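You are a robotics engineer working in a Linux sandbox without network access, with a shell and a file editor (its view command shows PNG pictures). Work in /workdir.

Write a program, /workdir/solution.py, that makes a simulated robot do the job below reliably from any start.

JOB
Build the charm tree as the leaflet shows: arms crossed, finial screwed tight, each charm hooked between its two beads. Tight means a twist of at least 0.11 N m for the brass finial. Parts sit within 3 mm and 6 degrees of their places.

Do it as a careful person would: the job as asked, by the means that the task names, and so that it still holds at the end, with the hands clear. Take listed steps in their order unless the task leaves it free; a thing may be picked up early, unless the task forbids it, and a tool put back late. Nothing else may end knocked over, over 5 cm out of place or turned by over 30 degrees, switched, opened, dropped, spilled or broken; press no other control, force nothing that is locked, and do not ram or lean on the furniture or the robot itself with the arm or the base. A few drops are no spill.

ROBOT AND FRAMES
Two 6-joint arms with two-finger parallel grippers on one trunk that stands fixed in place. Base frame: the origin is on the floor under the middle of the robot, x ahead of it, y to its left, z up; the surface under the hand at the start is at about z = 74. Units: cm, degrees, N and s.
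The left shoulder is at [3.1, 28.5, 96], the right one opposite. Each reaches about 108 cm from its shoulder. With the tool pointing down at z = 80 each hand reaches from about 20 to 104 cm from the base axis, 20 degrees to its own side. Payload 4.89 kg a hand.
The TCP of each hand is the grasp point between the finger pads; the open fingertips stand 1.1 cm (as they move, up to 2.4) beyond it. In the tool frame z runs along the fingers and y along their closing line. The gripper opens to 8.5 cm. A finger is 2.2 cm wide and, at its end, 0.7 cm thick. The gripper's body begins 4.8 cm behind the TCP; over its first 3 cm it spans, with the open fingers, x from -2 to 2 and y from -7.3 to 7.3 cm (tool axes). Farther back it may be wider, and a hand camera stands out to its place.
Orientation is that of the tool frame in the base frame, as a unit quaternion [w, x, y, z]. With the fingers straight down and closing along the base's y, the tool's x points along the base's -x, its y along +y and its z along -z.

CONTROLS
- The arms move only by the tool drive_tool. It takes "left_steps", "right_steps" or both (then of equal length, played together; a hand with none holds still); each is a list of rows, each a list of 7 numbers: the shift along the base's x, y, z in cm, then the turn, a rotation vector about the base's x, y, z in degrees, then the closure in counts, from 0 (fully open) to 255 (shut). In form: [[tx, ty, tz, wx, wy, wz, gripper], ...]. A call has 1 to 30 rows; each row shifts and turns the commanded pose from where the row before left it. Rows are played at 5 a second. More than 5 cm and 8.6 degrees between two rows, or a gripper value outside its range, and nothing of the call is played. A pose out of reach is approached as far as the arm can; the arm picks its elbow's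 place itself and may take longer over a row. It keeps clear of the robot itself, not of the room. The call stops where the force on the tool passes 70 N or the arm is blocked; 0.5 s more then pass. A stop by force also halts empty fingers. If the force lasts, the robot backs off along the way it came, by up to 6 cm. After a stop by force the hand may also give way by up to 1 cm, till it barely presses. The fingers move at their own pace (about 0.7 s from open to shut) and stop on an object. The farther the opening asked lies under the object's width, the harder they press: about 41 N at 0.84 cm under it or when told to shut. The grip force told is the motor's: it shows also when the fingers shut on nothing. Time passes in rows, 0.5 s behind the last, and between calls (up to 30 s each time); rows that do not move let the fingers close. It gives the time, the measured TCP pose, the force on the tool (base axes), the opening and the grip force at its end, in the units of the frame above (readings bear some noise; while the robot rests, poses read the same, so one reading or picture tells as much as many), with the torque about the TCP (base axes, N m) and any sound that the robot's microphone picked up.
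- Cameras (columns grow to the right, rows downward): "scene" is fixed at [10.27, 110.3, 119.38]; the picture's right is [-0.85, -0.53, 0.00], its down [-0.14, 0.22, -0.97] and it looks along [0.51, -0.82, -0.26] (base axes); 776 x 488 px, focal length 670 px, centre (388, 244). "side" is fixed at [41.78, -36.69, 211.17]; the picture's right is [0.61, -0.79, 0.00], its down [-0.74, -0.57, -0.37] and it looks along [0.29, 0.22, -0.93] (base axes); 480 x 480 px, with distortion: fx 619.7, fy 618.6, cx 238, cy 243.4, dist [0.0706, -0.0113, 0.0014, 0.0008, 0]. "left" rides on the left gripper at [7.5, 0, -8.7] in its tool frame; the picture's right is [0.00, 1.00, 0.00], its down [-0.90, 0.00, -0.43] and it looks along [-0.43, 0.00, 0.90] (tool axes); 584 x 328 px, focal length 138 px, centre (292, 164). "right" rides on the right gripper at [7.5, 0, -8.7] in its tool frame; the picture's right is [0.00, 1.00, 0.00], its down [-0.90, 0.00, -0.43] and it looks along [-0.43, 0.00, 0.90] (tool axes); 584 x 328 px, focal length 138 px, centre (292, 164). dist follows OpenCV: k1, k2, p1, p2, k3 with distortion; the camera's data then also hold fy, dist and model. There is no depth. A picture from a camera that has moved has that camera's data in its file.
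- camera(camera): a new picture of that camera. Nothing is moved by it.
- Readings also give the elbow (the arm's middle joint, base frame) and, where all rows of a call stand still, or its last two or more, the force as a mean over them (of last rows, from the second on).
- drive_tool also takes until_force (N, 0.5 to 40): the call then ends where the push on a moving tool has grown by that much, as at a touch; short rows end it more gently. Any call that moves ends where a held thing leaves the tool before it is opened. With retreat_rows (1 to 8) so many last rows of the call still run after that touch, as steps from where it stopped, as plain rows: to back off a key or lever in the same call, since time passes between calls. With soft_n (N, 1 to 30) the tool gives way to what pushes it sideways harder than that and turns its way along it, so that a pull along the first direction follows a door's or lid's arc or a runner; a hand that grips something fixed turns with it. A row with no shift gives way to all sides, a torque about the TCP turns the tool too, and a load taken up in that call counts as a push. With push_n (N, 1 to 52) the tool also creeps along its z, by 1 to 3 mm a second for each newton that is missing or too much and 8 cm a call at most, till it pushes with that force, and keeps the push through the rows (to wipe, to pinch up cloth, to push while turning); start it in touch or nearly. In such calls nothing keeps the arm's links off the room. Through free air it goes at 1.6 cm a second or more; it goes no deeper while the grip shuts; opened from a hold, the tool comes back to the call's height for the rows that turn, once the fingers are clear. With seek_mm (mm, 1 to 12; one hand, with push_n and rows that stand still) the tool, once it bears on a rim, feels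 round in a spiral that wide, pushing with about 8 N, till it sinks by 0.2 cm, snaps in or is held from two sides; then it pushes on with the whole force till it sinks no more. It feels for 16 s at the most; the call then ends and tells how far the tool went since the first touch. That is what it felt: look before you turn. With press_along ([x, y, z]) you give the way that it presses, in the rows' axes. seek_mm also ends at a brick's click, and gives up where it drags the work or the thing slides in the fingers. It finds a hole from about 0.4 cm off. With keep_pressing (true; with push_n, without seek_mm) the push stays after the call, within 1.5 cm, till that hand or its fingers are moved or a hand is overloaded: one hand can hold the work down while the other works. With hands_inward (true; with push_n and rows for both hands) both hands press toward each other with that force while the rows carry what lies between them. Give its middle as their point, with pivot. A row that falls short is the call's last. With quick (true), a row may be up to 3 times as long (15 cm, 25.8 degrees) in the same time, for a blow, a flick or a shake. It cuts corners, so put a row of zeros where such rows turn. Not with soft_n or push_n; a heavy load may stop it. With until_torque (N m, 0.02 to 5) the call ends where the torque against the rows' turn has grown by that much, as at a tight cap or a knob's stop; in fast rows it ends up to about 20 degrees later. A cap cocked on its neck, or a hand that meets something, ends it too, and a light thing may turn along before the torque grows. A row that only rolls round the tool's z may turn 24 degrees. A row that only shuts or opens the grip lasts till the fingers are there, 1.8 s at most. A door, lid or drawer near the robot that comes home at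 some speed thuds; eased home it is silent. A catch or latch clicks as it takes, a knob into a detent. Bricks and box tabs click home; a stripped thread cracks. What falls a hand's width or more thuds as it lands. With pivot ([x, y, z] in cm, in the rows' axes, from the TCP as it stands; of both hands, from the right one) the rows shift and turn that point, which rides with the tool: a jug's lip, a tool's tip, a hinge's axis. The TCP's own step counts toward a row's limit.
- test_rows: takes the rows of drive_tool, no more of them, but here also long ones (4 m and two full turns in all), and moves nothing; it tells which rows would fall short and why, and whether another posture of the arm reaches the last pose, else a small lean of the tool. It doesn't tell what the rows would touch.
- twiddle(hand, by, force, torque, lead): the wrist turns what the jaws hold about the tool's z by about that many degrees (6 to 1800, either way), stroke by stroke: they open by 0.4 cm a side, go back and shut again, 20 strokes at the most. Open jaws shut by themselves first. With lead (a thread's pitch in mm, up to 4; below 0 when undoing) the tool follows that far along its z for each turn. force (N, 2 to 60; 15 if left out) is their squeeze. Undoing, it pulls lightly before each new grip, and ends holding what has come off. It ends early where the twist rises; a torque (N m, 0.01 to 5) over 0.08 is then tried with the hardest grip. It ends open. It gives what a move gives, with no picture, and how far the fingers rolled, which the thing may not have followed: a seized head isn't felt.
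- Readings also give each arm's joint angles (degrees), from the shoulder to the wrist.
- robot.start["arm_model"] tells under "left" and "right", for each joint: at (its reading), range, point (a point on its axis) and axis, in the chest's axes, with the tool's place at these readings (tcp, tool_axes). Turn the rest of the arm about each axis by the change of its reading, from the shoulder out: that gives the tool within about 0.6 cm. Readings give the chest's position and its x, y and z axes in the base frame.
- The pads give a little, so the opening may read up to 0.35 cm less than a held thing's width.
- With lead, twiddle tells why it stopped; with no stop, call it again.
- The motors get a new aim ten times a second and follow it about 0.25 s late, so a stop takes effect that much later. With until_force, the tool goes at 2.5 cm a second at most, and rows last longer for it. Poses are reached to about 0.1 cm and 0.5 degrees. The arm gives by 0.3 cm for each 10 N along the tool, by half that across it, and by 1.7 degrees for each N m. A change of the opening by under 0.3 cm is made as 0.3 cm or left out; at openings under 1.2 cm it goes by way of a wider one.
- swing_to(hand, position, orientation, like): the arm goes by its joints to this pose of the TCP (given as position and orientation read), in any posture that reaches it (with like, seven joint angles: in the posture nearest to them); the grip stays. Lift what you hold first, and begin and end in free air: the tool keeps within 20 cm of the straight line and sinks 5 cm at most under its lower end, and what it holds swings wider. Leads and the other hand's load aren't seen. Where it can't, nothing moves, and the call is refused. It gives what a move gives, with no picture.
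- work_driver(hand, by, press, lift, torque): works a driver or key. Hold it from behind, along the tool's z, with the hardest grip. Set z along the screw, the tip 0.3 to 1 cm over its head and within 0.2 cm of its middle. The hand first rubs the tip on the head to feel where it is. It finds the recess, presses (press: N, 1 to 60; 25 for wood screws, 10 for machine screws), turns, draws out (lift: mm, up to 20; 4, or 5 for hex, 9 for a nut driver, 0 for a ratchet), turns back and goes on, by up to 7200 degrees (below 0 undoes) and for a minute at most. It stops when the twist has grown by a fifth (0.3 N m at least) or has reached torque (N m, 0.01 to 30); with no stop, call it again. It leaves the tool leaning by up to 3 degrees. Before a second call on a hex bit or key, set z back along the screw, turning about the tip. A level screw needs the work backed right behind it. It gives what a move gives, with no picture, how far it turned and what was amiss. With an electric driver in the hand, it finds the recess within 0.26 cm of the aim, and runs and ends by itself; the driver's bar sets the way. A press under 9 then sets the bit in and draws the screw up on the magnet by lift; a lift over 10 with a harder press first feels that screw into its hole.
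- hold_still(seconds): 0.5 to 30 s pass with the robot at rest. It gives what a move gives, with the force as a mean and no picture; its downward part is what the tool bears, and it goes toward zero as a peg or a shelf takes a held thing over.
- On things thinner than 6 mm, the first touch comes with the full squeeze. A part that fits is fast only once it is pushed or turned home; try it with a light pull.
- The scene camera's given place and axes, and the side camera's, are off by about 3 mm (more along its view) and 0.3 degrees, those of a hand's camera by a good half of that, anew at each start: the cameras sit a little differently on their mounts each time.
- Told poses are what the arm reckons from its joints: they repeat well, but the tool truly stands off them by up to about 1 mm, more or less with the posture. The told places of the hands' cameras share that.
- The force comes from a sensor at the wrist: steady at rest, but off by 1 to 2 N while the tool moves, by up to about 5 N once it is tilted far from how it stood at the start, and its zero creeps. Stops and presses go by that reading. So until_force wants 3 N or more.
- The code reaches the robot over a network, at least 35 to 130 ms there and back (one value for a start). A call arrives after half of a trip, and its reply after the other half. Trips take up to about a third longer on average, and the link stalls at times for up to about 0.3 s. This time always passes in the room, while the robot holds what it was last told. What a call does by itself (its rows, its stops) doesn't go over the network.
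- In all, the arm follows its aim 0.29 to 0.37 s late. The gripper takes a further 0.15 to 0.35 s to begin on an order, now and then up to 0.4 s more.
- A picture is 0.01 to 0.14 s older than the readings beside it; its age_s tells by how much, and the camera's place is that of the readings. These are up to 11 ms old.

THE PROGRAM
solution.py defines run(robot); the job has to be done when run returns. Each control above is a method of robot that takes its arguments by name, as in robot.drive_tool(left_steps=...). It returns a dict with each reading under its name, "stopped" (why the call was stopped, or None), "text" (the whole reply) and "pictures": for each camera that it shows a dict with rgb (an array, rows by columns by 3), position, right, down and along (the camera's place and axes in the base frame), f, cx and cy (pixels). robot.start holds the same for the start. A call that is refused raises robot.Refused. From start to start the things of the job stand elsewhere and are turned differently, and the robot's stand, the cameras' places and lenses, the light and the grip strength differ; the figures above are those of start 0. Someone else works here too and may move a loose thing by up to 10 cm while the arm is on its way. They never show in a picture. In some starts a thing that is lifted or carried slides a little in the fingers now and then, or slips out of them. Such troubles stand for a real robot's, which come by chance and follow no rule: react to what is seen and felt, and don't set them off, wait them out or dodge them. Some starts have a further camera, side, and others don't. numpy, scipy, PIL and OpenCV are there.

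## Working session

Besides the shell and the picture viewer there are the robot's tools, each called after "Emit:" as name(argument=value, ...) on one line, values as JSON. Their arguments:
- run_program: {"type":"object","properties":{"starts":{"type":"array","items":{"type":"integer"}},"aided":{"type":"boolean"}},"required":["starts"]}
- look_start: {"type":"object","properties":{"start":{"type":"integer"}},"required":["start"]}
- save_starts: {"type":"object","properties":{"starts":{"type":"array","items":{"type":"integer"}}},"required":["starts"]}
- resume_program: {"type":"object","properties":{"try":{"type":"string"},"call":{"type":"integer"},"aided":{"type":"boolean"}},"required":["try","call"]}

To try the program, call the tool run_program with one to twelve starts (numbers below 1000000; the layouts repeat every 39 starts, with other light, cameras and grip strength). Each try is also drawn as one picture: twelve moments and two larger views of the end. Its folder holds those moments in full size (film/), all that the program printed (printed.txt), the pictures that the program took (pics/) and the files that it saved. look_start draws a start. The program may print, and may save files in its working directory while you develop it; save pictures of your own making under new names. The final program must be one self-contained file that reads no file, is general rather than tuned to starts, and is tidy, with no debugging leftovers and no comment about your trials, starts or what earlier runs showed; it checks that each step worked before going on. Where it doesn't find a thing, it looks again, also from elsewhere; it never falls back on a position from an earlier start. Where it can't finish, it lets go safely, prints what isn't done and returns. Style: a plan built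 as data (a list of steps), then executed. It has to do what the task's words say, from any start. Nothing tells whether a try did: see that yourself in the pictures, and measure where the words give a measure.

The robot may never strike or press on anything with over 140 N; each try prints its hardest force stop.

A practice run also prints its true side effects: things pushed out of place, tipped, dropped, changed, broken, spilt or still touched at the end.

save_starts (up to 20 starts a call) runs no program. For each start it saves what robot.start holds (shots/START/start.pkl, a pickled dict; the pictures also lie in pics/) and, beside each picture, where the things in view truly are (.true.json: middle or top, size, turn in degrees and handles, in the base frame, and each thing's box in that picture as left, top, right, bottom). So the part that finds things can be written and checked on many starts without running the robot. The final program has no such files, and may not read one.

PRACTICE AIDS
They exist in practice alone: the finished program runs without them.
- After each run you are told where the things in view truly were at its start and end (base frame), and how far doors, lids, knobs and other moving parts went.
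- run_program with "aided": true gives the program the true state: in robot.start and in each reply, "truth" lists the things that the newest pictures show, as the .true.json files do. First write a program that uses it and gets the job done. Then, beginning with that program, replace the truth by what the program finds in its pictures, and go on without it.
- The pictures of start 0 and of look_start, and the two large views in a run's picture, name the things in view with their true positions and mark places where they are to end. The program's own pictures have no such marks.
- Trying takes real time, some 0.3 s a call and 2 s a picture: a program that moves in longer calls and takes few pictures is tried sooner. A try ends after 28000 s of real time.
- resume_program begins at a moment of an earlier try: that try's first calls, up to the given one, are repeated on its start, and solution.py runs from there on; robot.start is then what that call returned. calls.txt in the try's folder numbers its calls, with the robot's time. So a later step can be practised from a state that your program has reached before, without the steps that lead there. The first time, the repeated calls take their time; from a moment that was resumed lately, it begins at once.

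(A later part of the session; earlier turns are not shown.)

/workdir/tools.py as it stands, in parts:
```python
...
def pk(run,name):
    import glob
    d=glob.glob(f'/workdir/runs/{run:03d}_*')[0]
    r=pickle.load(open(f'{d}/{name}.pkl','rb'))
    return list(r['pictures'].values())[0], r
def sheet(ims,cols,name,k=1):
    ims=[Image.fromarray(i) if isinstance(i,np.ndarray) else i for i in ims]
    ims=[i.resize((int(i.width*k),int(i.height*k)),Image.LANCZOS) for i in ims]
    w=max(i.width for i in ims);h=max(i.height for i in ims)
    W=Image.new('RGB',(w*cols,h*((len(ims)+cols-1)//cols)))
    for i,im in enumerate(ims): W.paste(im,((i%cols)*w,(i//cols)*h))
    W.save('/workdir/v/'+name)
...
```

View /workdir/v/a.png

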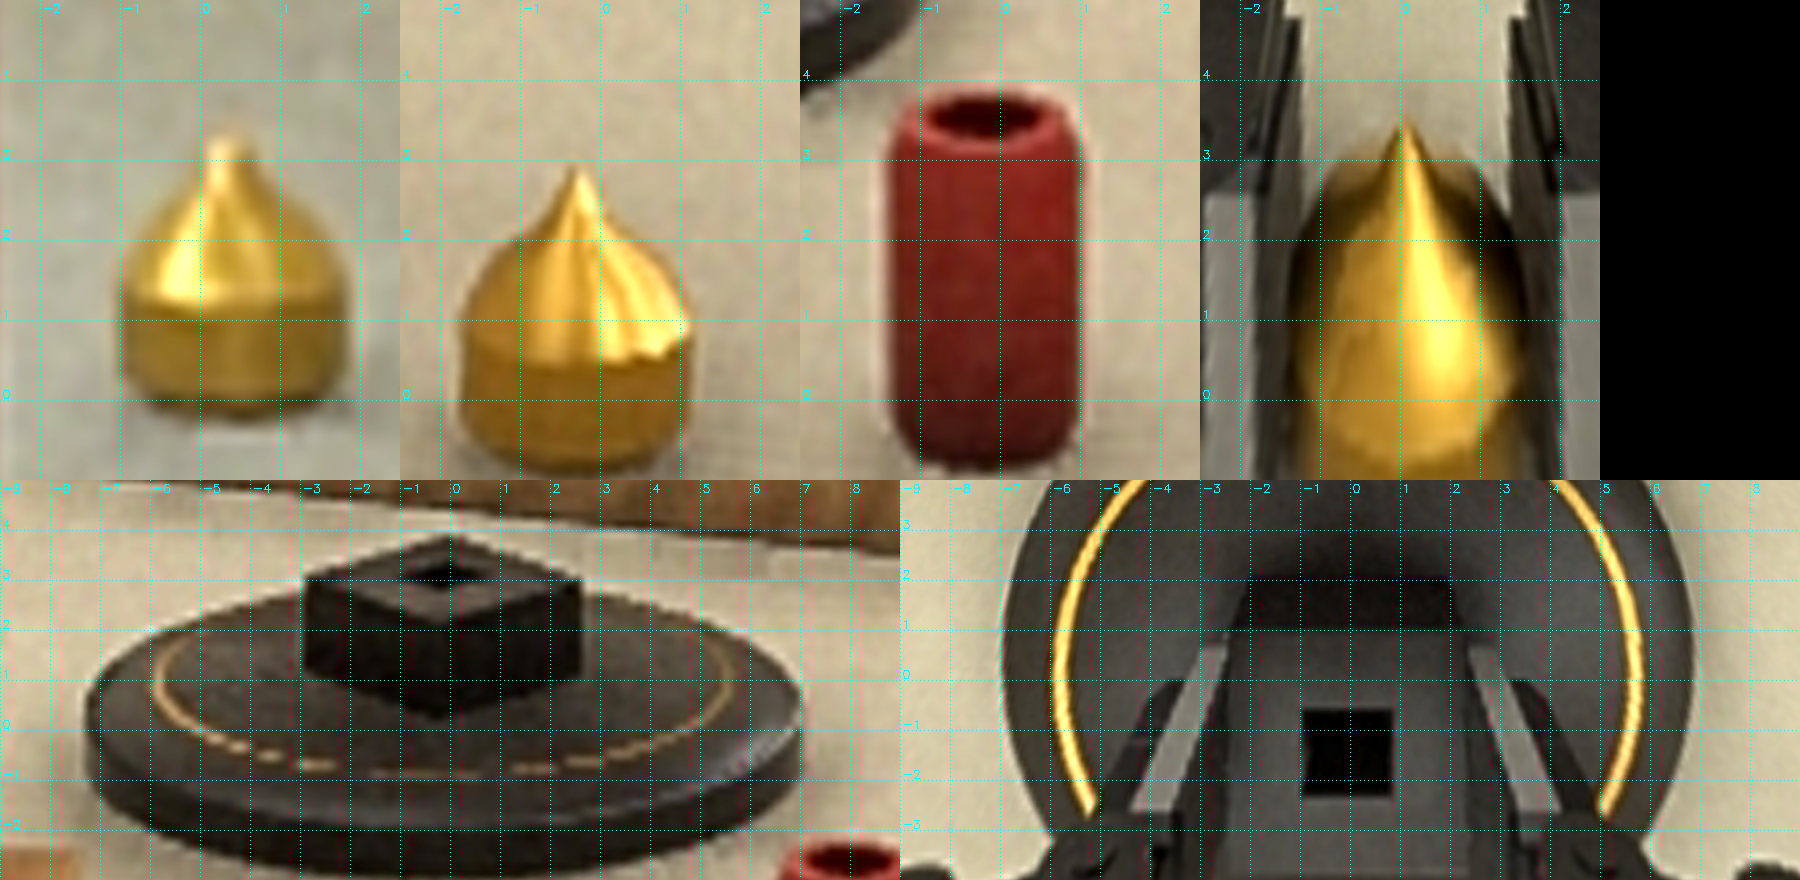

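```bash
cd /workdir && ls && cat tools.py && cat explib.py && cat body.py
```

```text
body.py
explib.py
pics
runs
shots
solution.py
start0
tools.py
v
import pickle, json, numpy as np, cv2
from PIL import Image
def load(s):
    return pickle.load(open(f'/workdir/shots/{s}/start.pkl','rb'))
def truth(s):
    out=[]
    import glob
    for f in sorted(glob.glob(f'/workdir/shots/{s}/pics/*.true.json')):
        for t in json.load(open(f))['things']:
            if not any(t['name']==o['name'] and t.get('centre')==o.get('centre') for o in out): out.append(t)
    return out
def crop(img,box,k,name,interp=Image.LANCZOS):
    im=Image.fromarray(img).crop(box)
    im=im.resize((int(im.width*k),int(im.height*k)),interp)
    im.save('/workdir/v/'+name)
def pk(run,name):
    import glob
    d=glob.glob(f'/workdir/runs/{run:03d}_*')[0]
    r=pickle.load(open(f'{d}/{name}.pkl','rb'))
    return list(r['pictures'].values())[0], r
def sheet(ims,cols,name,k=1):
    ims=[Image.fromarray(i) if isinstance(i,np.ndarray) else i for i in ims]
    ims=[i.resize((int(i.width*k),int(i.height*k)),Image.LANCZOS) for i in ims]
    w=max(i.width for i in ims);h=max(i.height for i in ims)
    W=Image.new('RGB',(w*cols,h*((len(ims)+cols-1)//cols)))
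    for i,im in enumerate(ims): W.paste(im,((i%cols)*w,(i//cols)*h))
    W.save('/workdir/v/'+name)
def proj(pic,P):
    d=np.asarray(P,float)-pic['position']
    z=d@pic['along']; x=d@pic['right']/z; y=d@pic['down']/z
    if 'dist' in pic:
        k1,k2,p1,p2,k3=pic['dist']; r=x*x+y*y; k=1+k1*r+k2*r*r+k3*r**3
        x,y=x*k+2*p1*x*y+p2*(r+2*x*x), y*k+p1*(r+2*y*y)+2*p2*x*y
    return np.stack([pic['cx']+pic['f']*x-.5,pic['cy']+pic.get('fy',pic['f'])*y-.5],-1)
def plane(pic,o,u,v,ur,vr,k=60,grid=1.0):
    a=np.arange(ur[0],ur[1],1/k); b=np.arange(vr[1],vr[0],-1/k)
    P=np.array(o,float)+a[None,:,None]*np.array(u,float)+b[:,None,None]*np.array(v,float)
    m=proj(pic,P).astype(np.float32)
    im=cv2.remap(pic['rgb'],m[...,0],m[...,1],cv2.INTER_CUBIC)
    im=np.clip(im*1.3,0,255).astype(np.uint8)
    for t in np.arange(np.ceil(ur[0]/grid)*grid,ur[1],grid):
        c=int((t-ur[0])*k); im[::4,c]=(0,255,255); cv2.putText(im,f'{t:g}',(c+2,12),0,.4,(0,255,255))
    for t in np.arange(np.ceil(vr[0]/grid)*grid+grid,vr[1],grid):
        r=min(int((vr[1]-t)*k),len(im)-1); im[r,::4]=(0,255,255); cv2.putText(im,f'{t:g}',(2,r-2),0,.4,(0,255,255))
    return im
def uv(a): return np.array([np.cos(np.radians(a)),np.sin(np.radians(a)),0])
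import numpy as np, pickle, cv2
from scipy.spatial.transform import Rotation as Rot
def q2R(q): return Rot.from_quat([q[1],q[2],q[3],q[0]]).as_matrix()
def R2q(R):
    q=Rot.from_matrix(R).as_quat(); return [float(q[3]),float(q[0]),float(q[1]),float(q[2])]
def Rz(a): return Rot.from_euler('z',a,degrees=True).as_matrix()
def Ry(a): return Rot.from_euler('y',a,degrees=True).as_matrix()
def Rx(a): return Rot.from_euler('x',a,degrees=True).as_matrix()
DOWN=np.diag([-1.,1,-1])
def ori(yaw=0,tilt=0,roll=0): return Rz(yaw)@Ry(-tilt)@DOWN@Rz(roll)
CAMP=np.array([7.5,0,-8.7])
class X:
    def __init__(s,robot):
        s.r=robot; s.last=robot.start; s.g={'left':0,'right':0}; s.n=0
        s.cmd={h:s.pose(h) for h in s.g}
    def pose(s,h): return np.array(s.last[h+'_position']),q2R(s.last[h+'_orientation'])
    def go(s,h,p=None,R=None,g=None,step=4.,turn=7.,hold=0,**kw):
        p0,R0=s.cmd[h]
        p=p0 if p is None else np.array(p,float); R=R0 if R is None else R
        if g is not None: s.g[h]=g
        rv=Rot.from_matrix(R@R0.T).as_rotvec(degrees=True); d=p-p0
        n=int(max(1,np.ceil(np.linalg.norm(d)/step),np.ceil(np.linalg.norm(rv)/turn)))
        rows=[[*map(float,d/n),*map(float,rv/n),s.g[h]] for _ in range(n)]+[[0,0,0,0,0,0,s.g[h]]]*hold
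        while rows:
            s.last=s.r.drive_tool(**{h+'_steps':rows[:30]},**kw); rows=rows[30:]
            if s.last['stopped']: break
        s.cmd[h]=(p,R) if not s.last['stopped'] else s.pose(h)
        s.show(h,p,R)
        return s.last
    def show(s,h,p=None,R=None):
        a,b=s.pose(h)
        e='' if p is None else f' err {np.round(a-p,2)} {np.round(Rot.from_matrix(b@R.T).as_rotvec(degrees=True),1)}'
        print(f"t={s.last['time']} {h} {a}{e} F {s.last[h+'_wrist_force']} T {s.last[h+'_wrist_torque']} w {s.last[h+'_grip_width']} gf {s.last[h+'_gripper_force']} stop={s.last['stopped']}", extra(s.last))
    def snap(s,c,name):
        r=s.r.camera(camera=c)
        pickle.dump(r,open(name+'.pkl','wb'))
        return r
    def look(s,h,cam,yaw,tilt,name,roll=0):
        R=ori(yaw,tilt,roll); s.go(h,np.array(cam)-R@CAMP,R); return s.snap(h,name)
def extra(r):
    return [l for l in r['text'].split('\n') if not l.startswith(('left','right','time','chest'))] or ''
def T(x,name,k=0):
    return [t for t in x.tr if t['name']==name][k]
def rep(x,*names,cam='side'):
    x.tr=x.r.camera(camera=cam)['truth']
    for t in x.tr:
        if t['name'] in names: print('   TRUE',*[v for k,v in t.items() if k not in('box',)])
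def quiet(x,*a,**k):
    import io,contextlib
    with contextlib.redirect_stdout(io.StringIO()): return x.go(*a,**k)
def fine(x,h,p,R):
    quiet(x,h,p,R,hold=1)
    for i in range(2):
        if np.abs(x.pose(h)[0]-p).max()>.035: x.cmd[h]=x.pose(h); quiet(x,h,p,R,hold=1)
def probe(x,F,z0,z1,R,name,offs,force=6):
    L='left'
    for dx,dy,yaw in offs:
        fine(x,L,F+[dx,dy,z0],Rz(yaw)@R); p0=x.pose(L)[0]
        r=quiet(x,L,F+[dx,dy,z1],step=.2,until_force=force)
        print(name,(dx,dy,yaw),'at',np.round(p0-F,2)[:2],'->',np.round(x.pose(L)[0]-F,2),'STOP' if r['stopped'] else 'in',r['left_wrist_force'])
        quiet(x,L,x.cmd[L][0]*[1,1,0]+[0,0,z0],step=.5)
def run(robot):
    x=X(robot); x.tr=robot.start['truth']; tr0=x.tr
    L='left'; go=lambda *a,**k: quiet(x,*a,**k)
    go('right',[55,-38,112]); go(L,[62,10,100])
    f=T(x,'round black foot'); c=np.array(f['centre']); R=ori(f['yaw']-90)
    go(L,[c[0],c[1],86],R,g=60); fine(x,L,[c[0],c[1],78.4],R); go(L,g=255,hold=5); go(L,[c[0],c[1],79.0],R,hold=1)
    F=np.array([70,1.,0])
    go(L,F+[0,0,79.0],ori(0),step=1,hold=2); fine(x,L,F+[0,0,78.6],ori(0)); go(L,F+[0,0,78.4],step=.3); go(L,g=60,hold=4)
    go(L,F+[0,0,100]); go(L,[66,18,100],ori(8,45))
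    m=T(x,'red mast'); c=np.array(m['centre']); R=ori(m['yaw']+90,45); p=np.array([c[0],c[1],85.])
    go(L,p-R[:,2]*8,R,g=100); fine(x,L,p,R); go(L,g=255,hold=5); go(L,p+[0,0,8],step=1)
    R=ori(0,45); go(L,F+[0,0,92],R,hold=1)
    O=[(0,0,0),(.1,0,0),(.2,0,0),(-.2,0,0),(0,.1,0),(0,.2,0),(0,-.2,0),(.3,0,0),(0,.3,0),(0,0,3),(0,0,6)]
    probe(x,F,88.4,86.6,R,'mast',O)
    rep(x,'red mast','round black foot')
    fine(x,L,F+[0,0,88.4],R); go(L,F+[0,0,85],step=.3,until_force=6); x.show(L)
    go(L,g=100,hold=3); go(L,x.pose(L)[0]-x.pose(L)[1][:,2]*10); go(L,[58,18,105],ori(0))
    x.tr=tr0; a=T(x,'beaded arm',0); c=np.array(a['centre']); R=ori(a['yaw'])
    go(L,[c[0],c[1],90],R,g=110); fine(x,L,[c[0],c[1],76.5],R); go(L,g=255,hold=5); go(L,[c[0],c[1],106]); R=ori(-90); go(L,F+[0,0,106],R)
    probe(x,F,101,98,R,'arm',O)
    rep(x,'red mast','beaded arm')
    fine(x,L,F+[0,0,101],R); go(L,F+[0,0,93.3],step=.3,until_force=6); x.show(L); go(L,g=100,hold=3); go(L,F+[0,0,106])
    x.tr=tr0; a=T(x,'red spacer',0); c=np.array(a['centre']); R=ori(0)
    go(L,[c[0]-8,c[1],100],R,g=110); go(L,[c[0],c[1],85]); fine(x,L,[c[0],c[1],78.3],R); go(L,g=255,hold=5)
    go(L,[c[0]-3,c[1],88]);go(L,[c[0]-12,c[1],100]); go(L,[75,30,106]); go(L,F+[0,0,106])
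    probe(x,F,103,100,R,'spacer',O[:-2])
    fine(x,L,F+[0,0,103],R); go(L,F+[0,0,95],step=.3,until_force=8); x.show(L); go(L,g=100,hold=3); go(L,F+[0,0,106])
    x.tr=tr0; a=T(x,'beaded arm',1); c=np.array(a['centre']); R=ori(a['yaw'])
    go(L,[c[0],c[1],106],R,g=110); fine(x,L,[c[0],c[1],76.5],R); go(L,g=255,hold=5); go(L,[c[0],c[1],106]); R=ori(0); go(L,F+[0,0,106],R)
    fine(x,L,F+[0,0,101],R); go(L,F+[0,0,97],step=.3,until_force=8); x.show(L); go(L,g=100,hold=3); go(L,F+[0,0,106])
    x.tr=tr0; a=T(x,'brass finial',0); c=np.array(a['centre']); R=ori(0)
    go(L,[c[0],c[1],106],R,g=110); fine(x,L,[c[0],c[1],76.6],R); go(L,g=255,hold=5); go(L,[c[0],c[1],106]); go(L,F+[0,0,106],R)
    probe(x,F,101.2,99,R,'finial',O[:-2],4)
    rep(x,'red mast','brass finial','beaded arm')
    fine(x,L,F+[0,0,101.2],R); go(L,F+[0,0,99],step=.2,until_force=4); x.show(L)
```

```bash
cd /workdir && ls runs runs/006* runs/005* && ls shots/0 shots/0/pics && cat shots/0/pics/000_scene.true.json | head -150
```

```text
runs:
003_start0
004_start16
005_start16
006_start16
007_start16

runs/005_start16:
a.pkl
a0.pkl
a1.pkl
a2.pkl
b0.pkl
b1.pkl
b2.pkl
calls.txt
end.pkl
film
film.png
m0.pkl
m1.pkl
m2.pkl
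n.pkl
n0.pkl
n1.pkl
n2.pkl
pics
printed.txt
s.pkl
s0.pkl
s1.pkl
s2.pkl
solution.py

runs/006_start16:
calls.txt
end.pkl
film
film.png
leaf.pkl
p0a.pkl
p0b.pkl
p0c.pkl
p0d.pkl
p0e.pkl
p0f.pkl
p1a.pkl
p1b.pkl
p1c.pkl
p1d.pkl
p1e.pkl
p1f.pkl
p2a.pkl
p2b.pkl
p2c.pkl
p2d.pkl
p2e.pkl
p2f.pkl
p3a.pkl
p3b.pkl
p3c.pkl
p3d.pkl
p3e.pkl
p3f.pkl
pics
printed.txt
solution.py
shots/0:
pics
start.pkl

shots/0/pics:
000_left.json
000_left.png
000_left.true.json
000_right.json
000_right.png
000_right.true.json
000_scene.json
000_scene.png
000_scene.true.json
000_side.json
000_side.png
000_side.true.json
{"time_s": 0.0, "things": [{"name": "round black foot", "centre": [82.2, -1.1, 75.8], "size": [14.4, 14.4, 3.6], "yaw": -90.0, "tilt": 0, "foot_top_z": [74.0, 77.6], "box": [348, 270, 417, 301]}, {"name": "red mast", "centre": [87.4, 13.2, 85.8], "size": [2.0, 2.0, 22.3], "yaw": -62.0, "tilt": 0, "foot_top_z": [74.7, 97.0], "box": [313, 190, 326, 295]}, {"name": "beaded arm", "centre": [69.3, 27.1, 74.7], "size": [25.2, 2.6, 1.4], "yaw": -95.0, "tilt": 0, "foot_top_z": [74.0, 75.4], "box": [299, 321, 403, 377]}, {"name": "beaded arm", "centre": [84.3, 32.4, 74.7], "size": [25.2, 2.6, 1.4], "yaw": -104.0, "tilt": 0, "foot_top_z": [74.0, 75.4], "box": [197, 317, 326, 364]}, {"name": "red spacer", "centre": [78.8, 12.2, 76.0], "size": [2.5, 2.4, 4.0], "yaw": 34.0, "tilt": 0, "foot_top_z": [74.0, 78.0], "box": [353, 291, 366, 314]}, {"name": "yellow pouch charm", "centre": [78.1, -14.2, 79.9], "size": [4.0, 4.0, 11.0], "yaw": -83.0, "tilt": 0, "foot_top_z": [74.4, 85.4], "box": [421, 227, 439, 265]}, {"name": "yellow pouch charm", "centre": [72.1, -23.0, 79.9], "size": [4.0, 4.0, 11.0], "yaw": -83.0, "tilt": 0, "foot_top_z": [74.4, 85.4], "box": [464, 223, 481, 259]}, {"name": "red ball charm",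 "centre": [64.2, -15.8, 79.9], "size": [3.8, 3.8, 11.0], "yaw": -83.0, "tilt": 0, "foot_top_z": [74.4, 85.4], "box": [482, 233, 501, 273]}, {"name": "red ball charm", "centre": [85.1, -13.3, 79.9], "size": [3.8, 3.8, 11.0], "yaw": -83.0, "tilt": 0, "foot_top_z": [74.4, 85.4], "box": [392, 224, 410, 261]}, {"name": "green pouch charm", "centre": [79.1, -22.1, 79.9], "size": [4.0, 4.0, 11.0], "yaw": -83.0, "tilt": 0, "foot_top_z": [74.4, 85.4], "box": [434, 220, 452, 256]}, {"name": "green pouch charm", "centre": [71.2, -15.0, 79.9], "size": [4.0, 4.0, 11.0], "yaw": -83.0, "tilt": 0, "foot_top_z": [74.4, 85.4], "box": [451, 230, 469, 269]}, {"name": "blue ball charm", "centre": [65.2, -23.8, 79.9], "size": [3.8, 3.8, 11.0], "yaw": -83.0, "tilt": 0, "foot_top_z": [74.4, 85.4], "box": [494, 225, 511, 263]}, {"name": "blue ball charm", "centre": [86.0, -21.3, 79.9], "size": [3.8, 3.8, 11.0], "yaw": -83.0, "tilt": 0, "foot_top_z": [74.4, 85.4], "box": [407, 217, 424, 252]}, {"name": "brass finial", "centre": [103.8, 29.1, 75.7], "size": [3.0, 3.0, 3.4], "yaw": -91.0, "tilt": 0, "foot_top_z": [74.0, 77.4], "box": [191, 297, 208, 317]}, {"name": "mast block", "centre": [87.4, 13.2, 75.3], "size": [7.0, 7.0, 2.6], "yaw": -62.0, "tilt": 0, "foot_top_z": [74.0, 76.6], "box": [299, 287, 341, 312]}, {"name": "charm block", "centre": [75.1, -18.6, 75.5], "size": [13.0, 26.0, 3.0], "yaw": -83.0, "tilt": 0, "foot_top_z": [74.0, 77.0], "box": [386, 249, 516, 290]}]}
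```

View /workdir/start0/pics/000_scene.png

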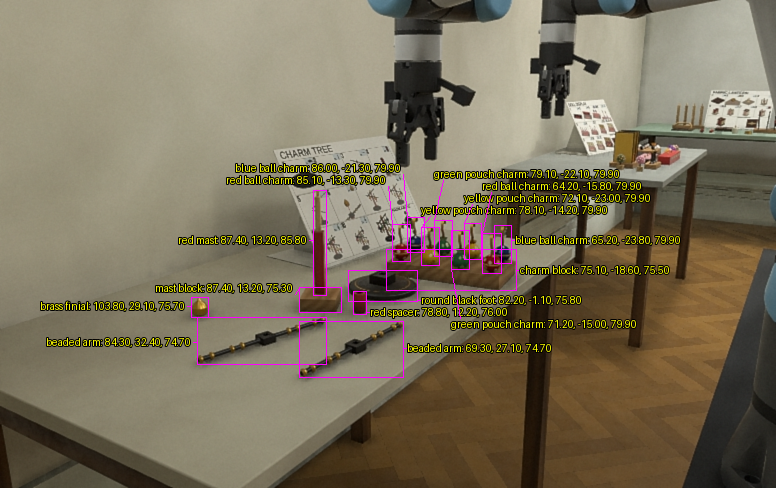

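View /workdir/runs/006_start16/film.png

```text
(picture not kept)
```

```bash
cd /workdir && cat runs/006_start16/solution.py | sed -n '/^def quiet/,$p'; cat runs/006_start16/printed.txt | head -80
```

```text
t=315.2 left [70.04  1.07 99.57] F [-0.2, -0.2, -0.6] T [0.02, -0.02, 0.0] w 4.44 gf 0.0 stop=the twist at the wrist rose to the torque asked for ['fingers rolled: 10.0', 'strokes: 2', 'stopped: the twist at the wrist rose to the torque asked for']
[0.02, -0.02, 0.0]
   TRUE round black foot [70.0, 1.1, 75.8] [14.4, 14.4, 3.6] 135.0 0 [74.0, 77.6]
   TRUE red mast [70.0, 1.1, 86.8] [2.0, 2.0, 22.3] -136.0 0 [75.7, 98.0]
   TRUE brass finial [70.0, 1.1, 98.6] [3.0, 3.0, 3.4] -53.0 0 [96.9, 100.3]
t=317.2 left [70.04  1.07 99.57] err [0. 0. 0.] [0. 0. 0.] F [0.0, -0.6, -0.4] T [0.08, 0.0, 0.0] w 5.24 gf 0.1 stop=None 
t=318.3 left [ 70.06   1.04 107.61] err [ 0.02 -0.03  0.04] [-0.  -0.1  0. ] F [0.7, -0.5, -1.1] T [0.08, 0.1, -0.01] w 5.24 gf 0.0 stop=None 
t=321.1 left [ 54.92  38.01 112.03] err [-0.08  0.01  0.03] [-0.2  0.   0.3] F [0.7, -0.6, -0.7] T [0.08, 0.1, 0.0] w 5.24 gf 0.0 stop=None 
t=325.0 right [105.37 -25.96  89.05] err [ 0.03  0.04 -0.11] [ 0.2  0.5 -0.2] F [-1.8, 0.8, 0.1] T [-0.12, -0.13, -0.04] w 8.52 gf 0.1 stop=None 
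t=328.0 right [ 70.03 -26.   101.93] err [ 0.03  0.   -0.07] [ 0.1  0.  -0.3] F [0.3, 0.5, 0.0] T [-0.08, 0.06, 0.0] w 8.52 gf 0.1 stop=None 
   TRUE red mast [70.0, 1.1, 86.8] [2.0, 2.0, 22.3] -136.0 0 [75.7, 98.0]
   TRUE beaded arm [70.0, 1.1, 90.8] [25.2, 2.6, 1.4] -46.0 0 [90.1, 91.5]
   TRUE beaded arm [70.0, 1.0, 96.2] [25.2, 2.6, 1.4] -136.0 0 [95.5, 96.9]
t=330.0 right [ 79.64 -18.95 101.88] err [ 0.04  0.05 -0.12] [-0.   0.3 -0. ] F [-0.4, 0.0, -0.1] T [-0.01, -0.04, -0.01] w 3.89 gf 0.1 stop=None 
t=331.4 right [ 79.69 -19.    89.85] err [ 0.09  0.   -0.15] [-0.   0.3 -0. ] F [-0.2, 0.5, 0.1] T [-0.09, -0.03, 0.01] w 3.89 gf 0.0 stop=None 
t=332.5 right [ 79.57 -19.03  90.09] err [-0.03 -0.03  0.09] [ 0.2 -0.3 -0. ] F [0.0, 0.2, 0.0] T [-0.03, 0.0, 0.01] w 3.89 gf 0.1 stop=None 
t=333.5 right [ 79.57 -19.01  86.37] err [-0.03 -0.01  0.12] [ 0.2 -0.2 -0. ] F [-0.2, 0.3, 1.0] T [-0.06, -0.03, 0.0] w 3.89 gf 0.0 stop=None 
t=336.0 right [ 79.58 -19.03  86.31] err [-0.02 -0.03  0.06] [ 0.2 -0.2 -0. ] F [0.0, 0.2, 0.2] T [-0.05, 0.0, -0.01] w 1.88 gf 24.2 stop=None 
t=337.8 right [ 79.54 -19.02  91.09] err [-0.06 -0.02  0.09] [ 0.2 -0.2 -0. ] F [-0.2, 0.3, -0.2] T [-0.06, -0.01, -0.02] w 1.88 gf 24.6 stop=None 
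t=340.7 right [ 79.54 -18.99 113.02] err [-0.06  0.01  0.02] [ 0.2 -0.2 -0. ] F [-0.3, 0.3, -0.1] T [-0.04, -0.04, -0.03] w 1.88 gf 25.0 stop=None 
t=345.2 right [ 71.02  -5.7  113.01] err [0.01 0.01 0.01] [-0.   0.3 -0.3] F [0.0, 0.4, 0.1] T [-0.06, -0.01, -0.01] w 1.88 gf 25.0 stop=None 
t=347.1 right [71.03 -5.73 94.26] err [ 0.02 -0.02  0.01] [ 0.   0.4 -0.3] F [0.0, -0.1, 0.2] T [-0.01, 0.0, 0.0] w 1.88 gf 24.5 stop=None 
t=348.1 right [71.03 -5.73 94.29] err [ 0.02 -0.02  0.04] [ 0.3 -0.1  0.2] F [0.0, 0.2, 0.6] T [-0.05, -0.01, -0.01] w 1.88 gf 25.0 stop=None 
   TRUE yellow pouch charm [71.0, -5.6, 87.9] [4.0, 4.0, 11.0] 45.0 1 [82.4, 93.4]
   TRUE yellow pouch charm [73.1, -27.4, 79.9] [4.0, 4.0, 11.0] -87.0 0 [74.4, 85.4]
t=350.7 right [73.54 -3.16 94.25] err [-0.06  0.05  0.  ] [ 0.2 -0.1  0.2] F [-0.9, 0.2, 0.7] T [-0.04, -0.16, -0.01] w 1.88 gf 24.8 stop=None 
t=352.0 right [73.82 -2.96 93.54] err [-0.03  0.   -0.01] [ 0.2 -0.1  0.2] F [-0.1, 0.7, 0.1] T [-0.11, -0.02, 0.01] w 1.88 gf 24.6 stop=None 
t=353.8 right [73.8  -2.95 92.43] err [-0.09 -0.02  0.08] [ 0.3 -0.1  0.2] F [-0.4, 0.6, 0.6] T [-0.09, -0.05, 0.02] w 1.88 gf 25.1 stop=None 
t=356.0 right [73.8  -2.95 92.43] err [-0.09 -0.02  0.08] [ 0.3 -0.1  0.2] F [-0.2, 0.7, 0.8] T [-0.1, -0.03, 0.02] w 3.0 gf 0.0 stop=None 
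t=357.6 right [73.86 -2.94 96.88] err [-0.03 -0.01  0.08] [ 0.3 -0.1  0.2] F [-0.5, 0.4, -0.1] T [-0.07, -0.05, -0.01] w 3.0 gf 0.0 stop=None 
   TRUE yellow pouch charm [74.0, -2.7, 85.9] [4.0, 4.0, 11.0] 45.0 3 [80.3, 91.5]
   TRUE yellow pouch charm [73.1, -27.4, 79.9] [4.0, 4.0, 11.0] -87.0 0 [74.4, 85.4]
t=359.1 right [ 73.83  -2.94 108.02] err [-0.06 -0.01  0.02] [ 0.2 -0.2  0.2] F [-0.1, 0.1, 0.0] T [-0.03, -0.01, -0.02] w 3.0 gf 0.2 stop=None 
t=363.6 right [ 73.13 -27.39 101.95] err [ 0.03  0.01 -0.05] [-0.2 -0.   0.3] F [-0.2, 0.8, 0.7] T [-0.11, -0.01, 0.01] w 3.89 gf 0.0 stop=None 
t=365.1 right [ 73.09 -27.44  89.96] err [-0.01 -0.04 -0.04] [-0.3 -0.   0.4] F [-0.2, 0.3, 0.5] T [-0.06, -0.02, 0.01] w 3.89 gf 0.0 stop=None 
t=366.2 right [ 73.09 -27.42  89.98] err [-0.01 -0.02 -0.02] [ 0.2  0.1 -0.1] F [0.1, 0.4, 0.4] T [-0.08, 0.01, -0.01] w 3.89 gf 0.1 stop=None 
t=367.2 right [ 73.1  -27.41  86.33] err [ 0.   -0.01  0.08] [ 0.2  0.1 -0.1] F [-0.4, 0.3, 0.9] T [-0.07, -0.05, 0.0] w 3.89 gf 0.0 stop=None 
t=369.5 right [ 73.12 -27.4   86.27] err [0.02 0.   0.02] [ 0.2  0.2 -0.1] F [-0.3, -0.1, 0.4] T [0.02, -0.03, 0.02] w 1.88 gf 24.7 stop=None 
t=371.3 right [ 73.06 -27.41  91.  ] err [-0.04 -0.01  0.  ] [ 0.2  0.2 -0.1] F [0.0, 0.2, 0.1] T [-0.05, -0.02, -0.02] w 1.88 gf 24.4 stop=None 
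t=374.2 right [ 73.09 -27.38 113.01] err [-0.01  0.02  0.01] [ 0.2  0.2 -0.1] F [-0.3, 0.2, -0.3] T [-0.05, -0.04, 0.0] w 1.88 gf 25.0 stop=None 
t=377.9 right [ 69.03   7.82 113.04] err [ 0.04 -0.09  0.04] [ 0.2 -0.2 -0.2] F [0.0, 0.4, 0.3] T [-0.06, 0.0, 0.0] w 1.88 gf 25.0 stop=None 
t=380.0 right [69.09  7.84 94.22] err [ 0.1  -0.07 -0.03] [ 0.2 -0.2 -0.2] F [-0.3, 0.2, 0.4] T [-0.03, -0.02, 0.01] w 1.88 gf 24.9 stop=None 
t=381.1 right [68.92  7.89 94.29] err [-0.07 -0.02  0.04] [-0.   0.3 -0.2] F [0.0, -0.1, 0.6] T [0.01, 0.01, 0.0] w 1.88 gf 24.7 stop=None 
   TRUE yellow pouch charm [74.0, -2.7, 85.9] [4.0, 4.0, 11.0] 45.0 3 [80.3, 91.5]
   TRUE yellow pouch charm [68.8, 7.9, 87.9] [4.0, 4.0, 11.0] -136.0 1 [82.4, 93.5]
t=383.6 right [66.41  5.44 94.26] err [0.01 0.03 0.01] [-0.   0.3 -0.2] F [0.2, 0.3, 0.4] T [-0.06, 0.03, 0.0] w 1.88 gf 24.4 stop=None 
t=384.8 right [66.16  5.23 93.61] err [0.01 0.07 0.06] [ 0.1  0.2 -0.2] F [-0.6, 0.2, 0.8] T [-0.05, -0.08, -0.01] w 1.88 gf 25.0 stop=None 
t=386.6 right [66.13  5.2  92.43] err [0.02 0.07 0.08] [-0.   0.3 -0.2] F [-0.2, 0.3, 0.9] T [-0.06, -0.03, 0.01] w 1.88 gf 24.5 stop=None 
t=388.9 right [66.13  5.2  92.44] err [0.02 0.07 0.09] [-0.   0.3 -0.2] F [0.0, 0.5, 1.0] T [-0.09, 0.0, 0.0] w 3.0 gf 0.1 stop=None 
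t=390.5 right [66.08  5.16 96.89] err [-0.03  0.03  0.09] [-0.   0.3 -0.2] F [-0.3, 0.5, 0.1] T [-0.09, -0.03, -0.03] w 3.0 gf 0.1 stop=None 
   TRUE yellow pouch charm [73.9, -2.7, 85.9] [4.0, 4.0, 11.0] 45.0 3 [80.3, 91.5]
   TRUE yellow pouch charm [65.9, 5.1, 85.9] [4.0, 4.0, 11.0] -136.0 3 [80.3, 91.5]
t=392.1 right [ 66.07   5.17 107.95] err [-0.04  0.04 -0.05] [ 0.1  0.2 -0.2] F [-0.4, 0.5, -0.1] T [-0.09, -0.05, -0.01] w 3.0 gf 0.1 stop=None 
t=394.1 right [ 65.66 -19.9  102.02] err [0.06 0.   0.02] [ 0.2 -0.1 -0.1] F [-0.7, 0.3, 0.2] T [-0.07, -0.1, 0.0] w 3.89 gf 0.1 stop=None 
t=395.6 right [ 65.58 -19.86  90.01] err [-0.02  0.04  0.01] [-0.1 -0.1 -0. ] F [0.1, 0.0, 0.4] T [-0.01, 0.01, 0.01] w 3.89 gf 0.1 stop=None 
t=396.7 right [ 65.63 -19.95  90.02] err [ 0.03 -0.05  0.02] [-0.1 -0.1 -0. ] F [-0.4, 0.0, 0.5] T [-0.02, -0.05, 0.0] w 3.89 gf 0.1 stop=None 
t=397.7 right [ 65.66 -19.94  86.28] err [ 0.06 -0.04  0.03] [-0.1  0.1 -0. ] F [-0.2, 0.0, 0.9] T [-0.01, -0.04, 0.01] w 3.89 gf 0.1 stop=None 
t=400.0 right [ 65.67 -19.95  86.26] err [ 0.07 -0.05  0.01] [-0.1  0.2 -0. ] F [-0.2, 0.2, 0.8] T [-0.04, -0.02, 0.02] w 1.88 gf 24.4 stop=None 
t=401.8 right [ 65.64 -19.94  90.98] err [ 0.04 -0.04 -0.02] [-0.1  0.2 -0. ] F [-0.1, 0.3, -0.2] T [-0.06, -0.01, -0.02] w 1.88 gf 24.3 stop=None 
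t=404.7 right [ 65.63 -19.94 112.97] err [ 0.03 -0.04 -0.03] [-0.1  0.2 -0. ] F [0.0, 0.0, 0.2] T [-0.04, -0.01, -0.01] w 1.88 gf 25.1 stop=None 
t=409.2 right [ 74.95  -9.89 112.98] err [ 0.05 -0.15 -0.02] [-0.3 -0.1 -0.2] F [-0.4, 0.0, 0.1] T [-0.05, -0.05, -0.02] w 1.88 gf 24.8 stop=None 
t=411.0 right [74.9  -9.91 94.27] err [-0.   -0.17  0.02] [-0.3 -0.1 -0.2] F [0.1, 0.6, 0.0] T [-0.1, 0.04, 0.0] w 1.88 gf 24.5 stop=None 
t=412.1 right [74.94 -9.67 94.19] err [ 0.04  0.07 -0.06] [ 0.3  0.  -0.2] F [-0.1, 0.0, 0.4] T [-0.02, -0.02, 0.0] w 1.88 gf 24.6 stop=None 
   TRUE red ball charm [75.0, -9.6, 87.6] [3.8, 3.8, 11.0] 44.0 1 [82.1, 93.2]
   TRUE red ball charm [86.6, -18.6, 79.9] [3.8, 3.8, 11.0] -87.0 0 [74.4, 85.4]
t=414.6 right [77.54 -7.22 94.26] err [0.05 0.01 0.01] [ 0.3  0.  -0.2] F [-0.5, 0.2, 0.0] T [-0.04, -0.08, -0.02] w 1.88 gf 25.0 stop=None 
t=415.9 right [77.73 -7.02 93.51] err [-0.01 -0.03 -0.04] [ 0.3  0.  -0.2] F [-0.6, 0.3, 0.3] T [-0.05, -0.07, 0.0] w 1.88 gf 24.5 stop=None 
t=417.7 right [77.8  -6.94 92.36] err [0.02 0.02 0.01] [ 0.3  0.  -0.2] F [-0.3, -0.3, 1.0] T [0.0, -0.05, -0.01] w 1.88 gf 25.0 stop=None 
t=419.9 right [77.79 -6.94 92.36] err [0.01 0.02 0.01] [ 0.3  0.  -0.2] F [-0.4, 0.2, 0.6] T [-0.05, -0.03, -0.01] w 3.0 gf 0.0 stop=None 
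t=421.6 right [77.77 -6.91 96.74] err [-0.01  0.05 -0.06] [ 0.3  0.  -0.2] F [-0.5, 0.1, 0.1] T [-0.03, -0.08, -0.02] w 3.0 gf 0.1 stop=None 
   TRUE red ball charm [77.7, -6.7, 85.9] [3.8, 3.8, 11.0] 44.0 1 [80.4, 91.4]
   TRUE red ball charm [86.6, -18.6, 79.9] [3.8, 3.8, 11.0] -87.0 0 [74.4, 85.4]
t=423.2 right [ 77.77  -6.92 107.96] err [-0.01  0.04 -0.04] [ 0.3  0.  -0.2] F [0.3, 0.0, 0.3] T [-0.04, 0.04, -0.01] w 3.0 gf 0.1 stop=None 
t=427.7 right [ 72.67 -19.47 101.89] err [ 0.07  0.03 -0.11] [-0.1 -0.2  0.1] F [0.2, -0.1, 0.9] T [0.0, 0.06, 0.01] w 3.79 gf 0.0 stop=None 
t=429.1 right [ 72.64 -19.47  89.89] err [ 0.04  0.03 -0.11] [-0.1 -0.2  0.2] F [-0.3, 0.4, 0.5] T [-0.08, -0.03, 0.0] w 3.79 gf 0.0 stop=None 
t=430.2 right [ 72.65 -19.5   90.03] err [0.05 0.   0.03] [-0.1 -0.2  0.2] F [-0.4, 0.2, 0.3] T [-0.06, -0.06, -0.02] w 3.79 gf 0.1 stop=None 
t=431.4 right [ 72.67 -19.5   86.22] err [ 0.07  0.   -0.03] [-0.2 -0.  -0.3] F [-0.4, 0.4, 0.4] T [-0.08, -0.07, -0.02] w 3.79 gf 0.0 stop=None 
t=433.8 right [ 72.65 -19.5   86.19] err [ 0.05  0.   -0.06] [-0.1 -0.  -0.3] F [-0.6, 0.8, 0.6] T [-0.12, -0.08, -0.02] w 1.88 gf 24.8 stop=None 
t=435.6 right [ 72.59 -19.51  91.07] err [-0.01 -0.01  0.07] [-0.2 -0.  -0.3] F [-0.1, 0.3, 0.0] T [-0.06, 0.0, -0.01] w 1.88 gf 24.6 stop=None 
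t=438.6 right [ 72.6  -19.52 112.99] err [ 0.   -0.02 -0.01] [-0.2  0.1 -0.3] F [-0.5, 0.5, 0.0] T [-0.09, -0.03, -0.01] w 1.88 gf 24.3 stop=None 
```

```bash
cd /workdir && python3 -c "
from tools import *
sheet([pk(5,n)[0]['rgb'] for n in ['m0','m1','m2','a','a0','a1','a2','s']],2,'a.png',1.4)
sheet([pk(5,n)[0]['rgb'] for n in ['s0','s1','s2','b0','b2','n','n0','n2']],2,'b.png',1.4)
sheet([pk(6,n)[0]['rgb'] for n in ['p0a','p0b','p0c','p0d','p0e','p0f','p3c','p3f']],2,'c.png',1.4)
"
```

```text
(no output)
```

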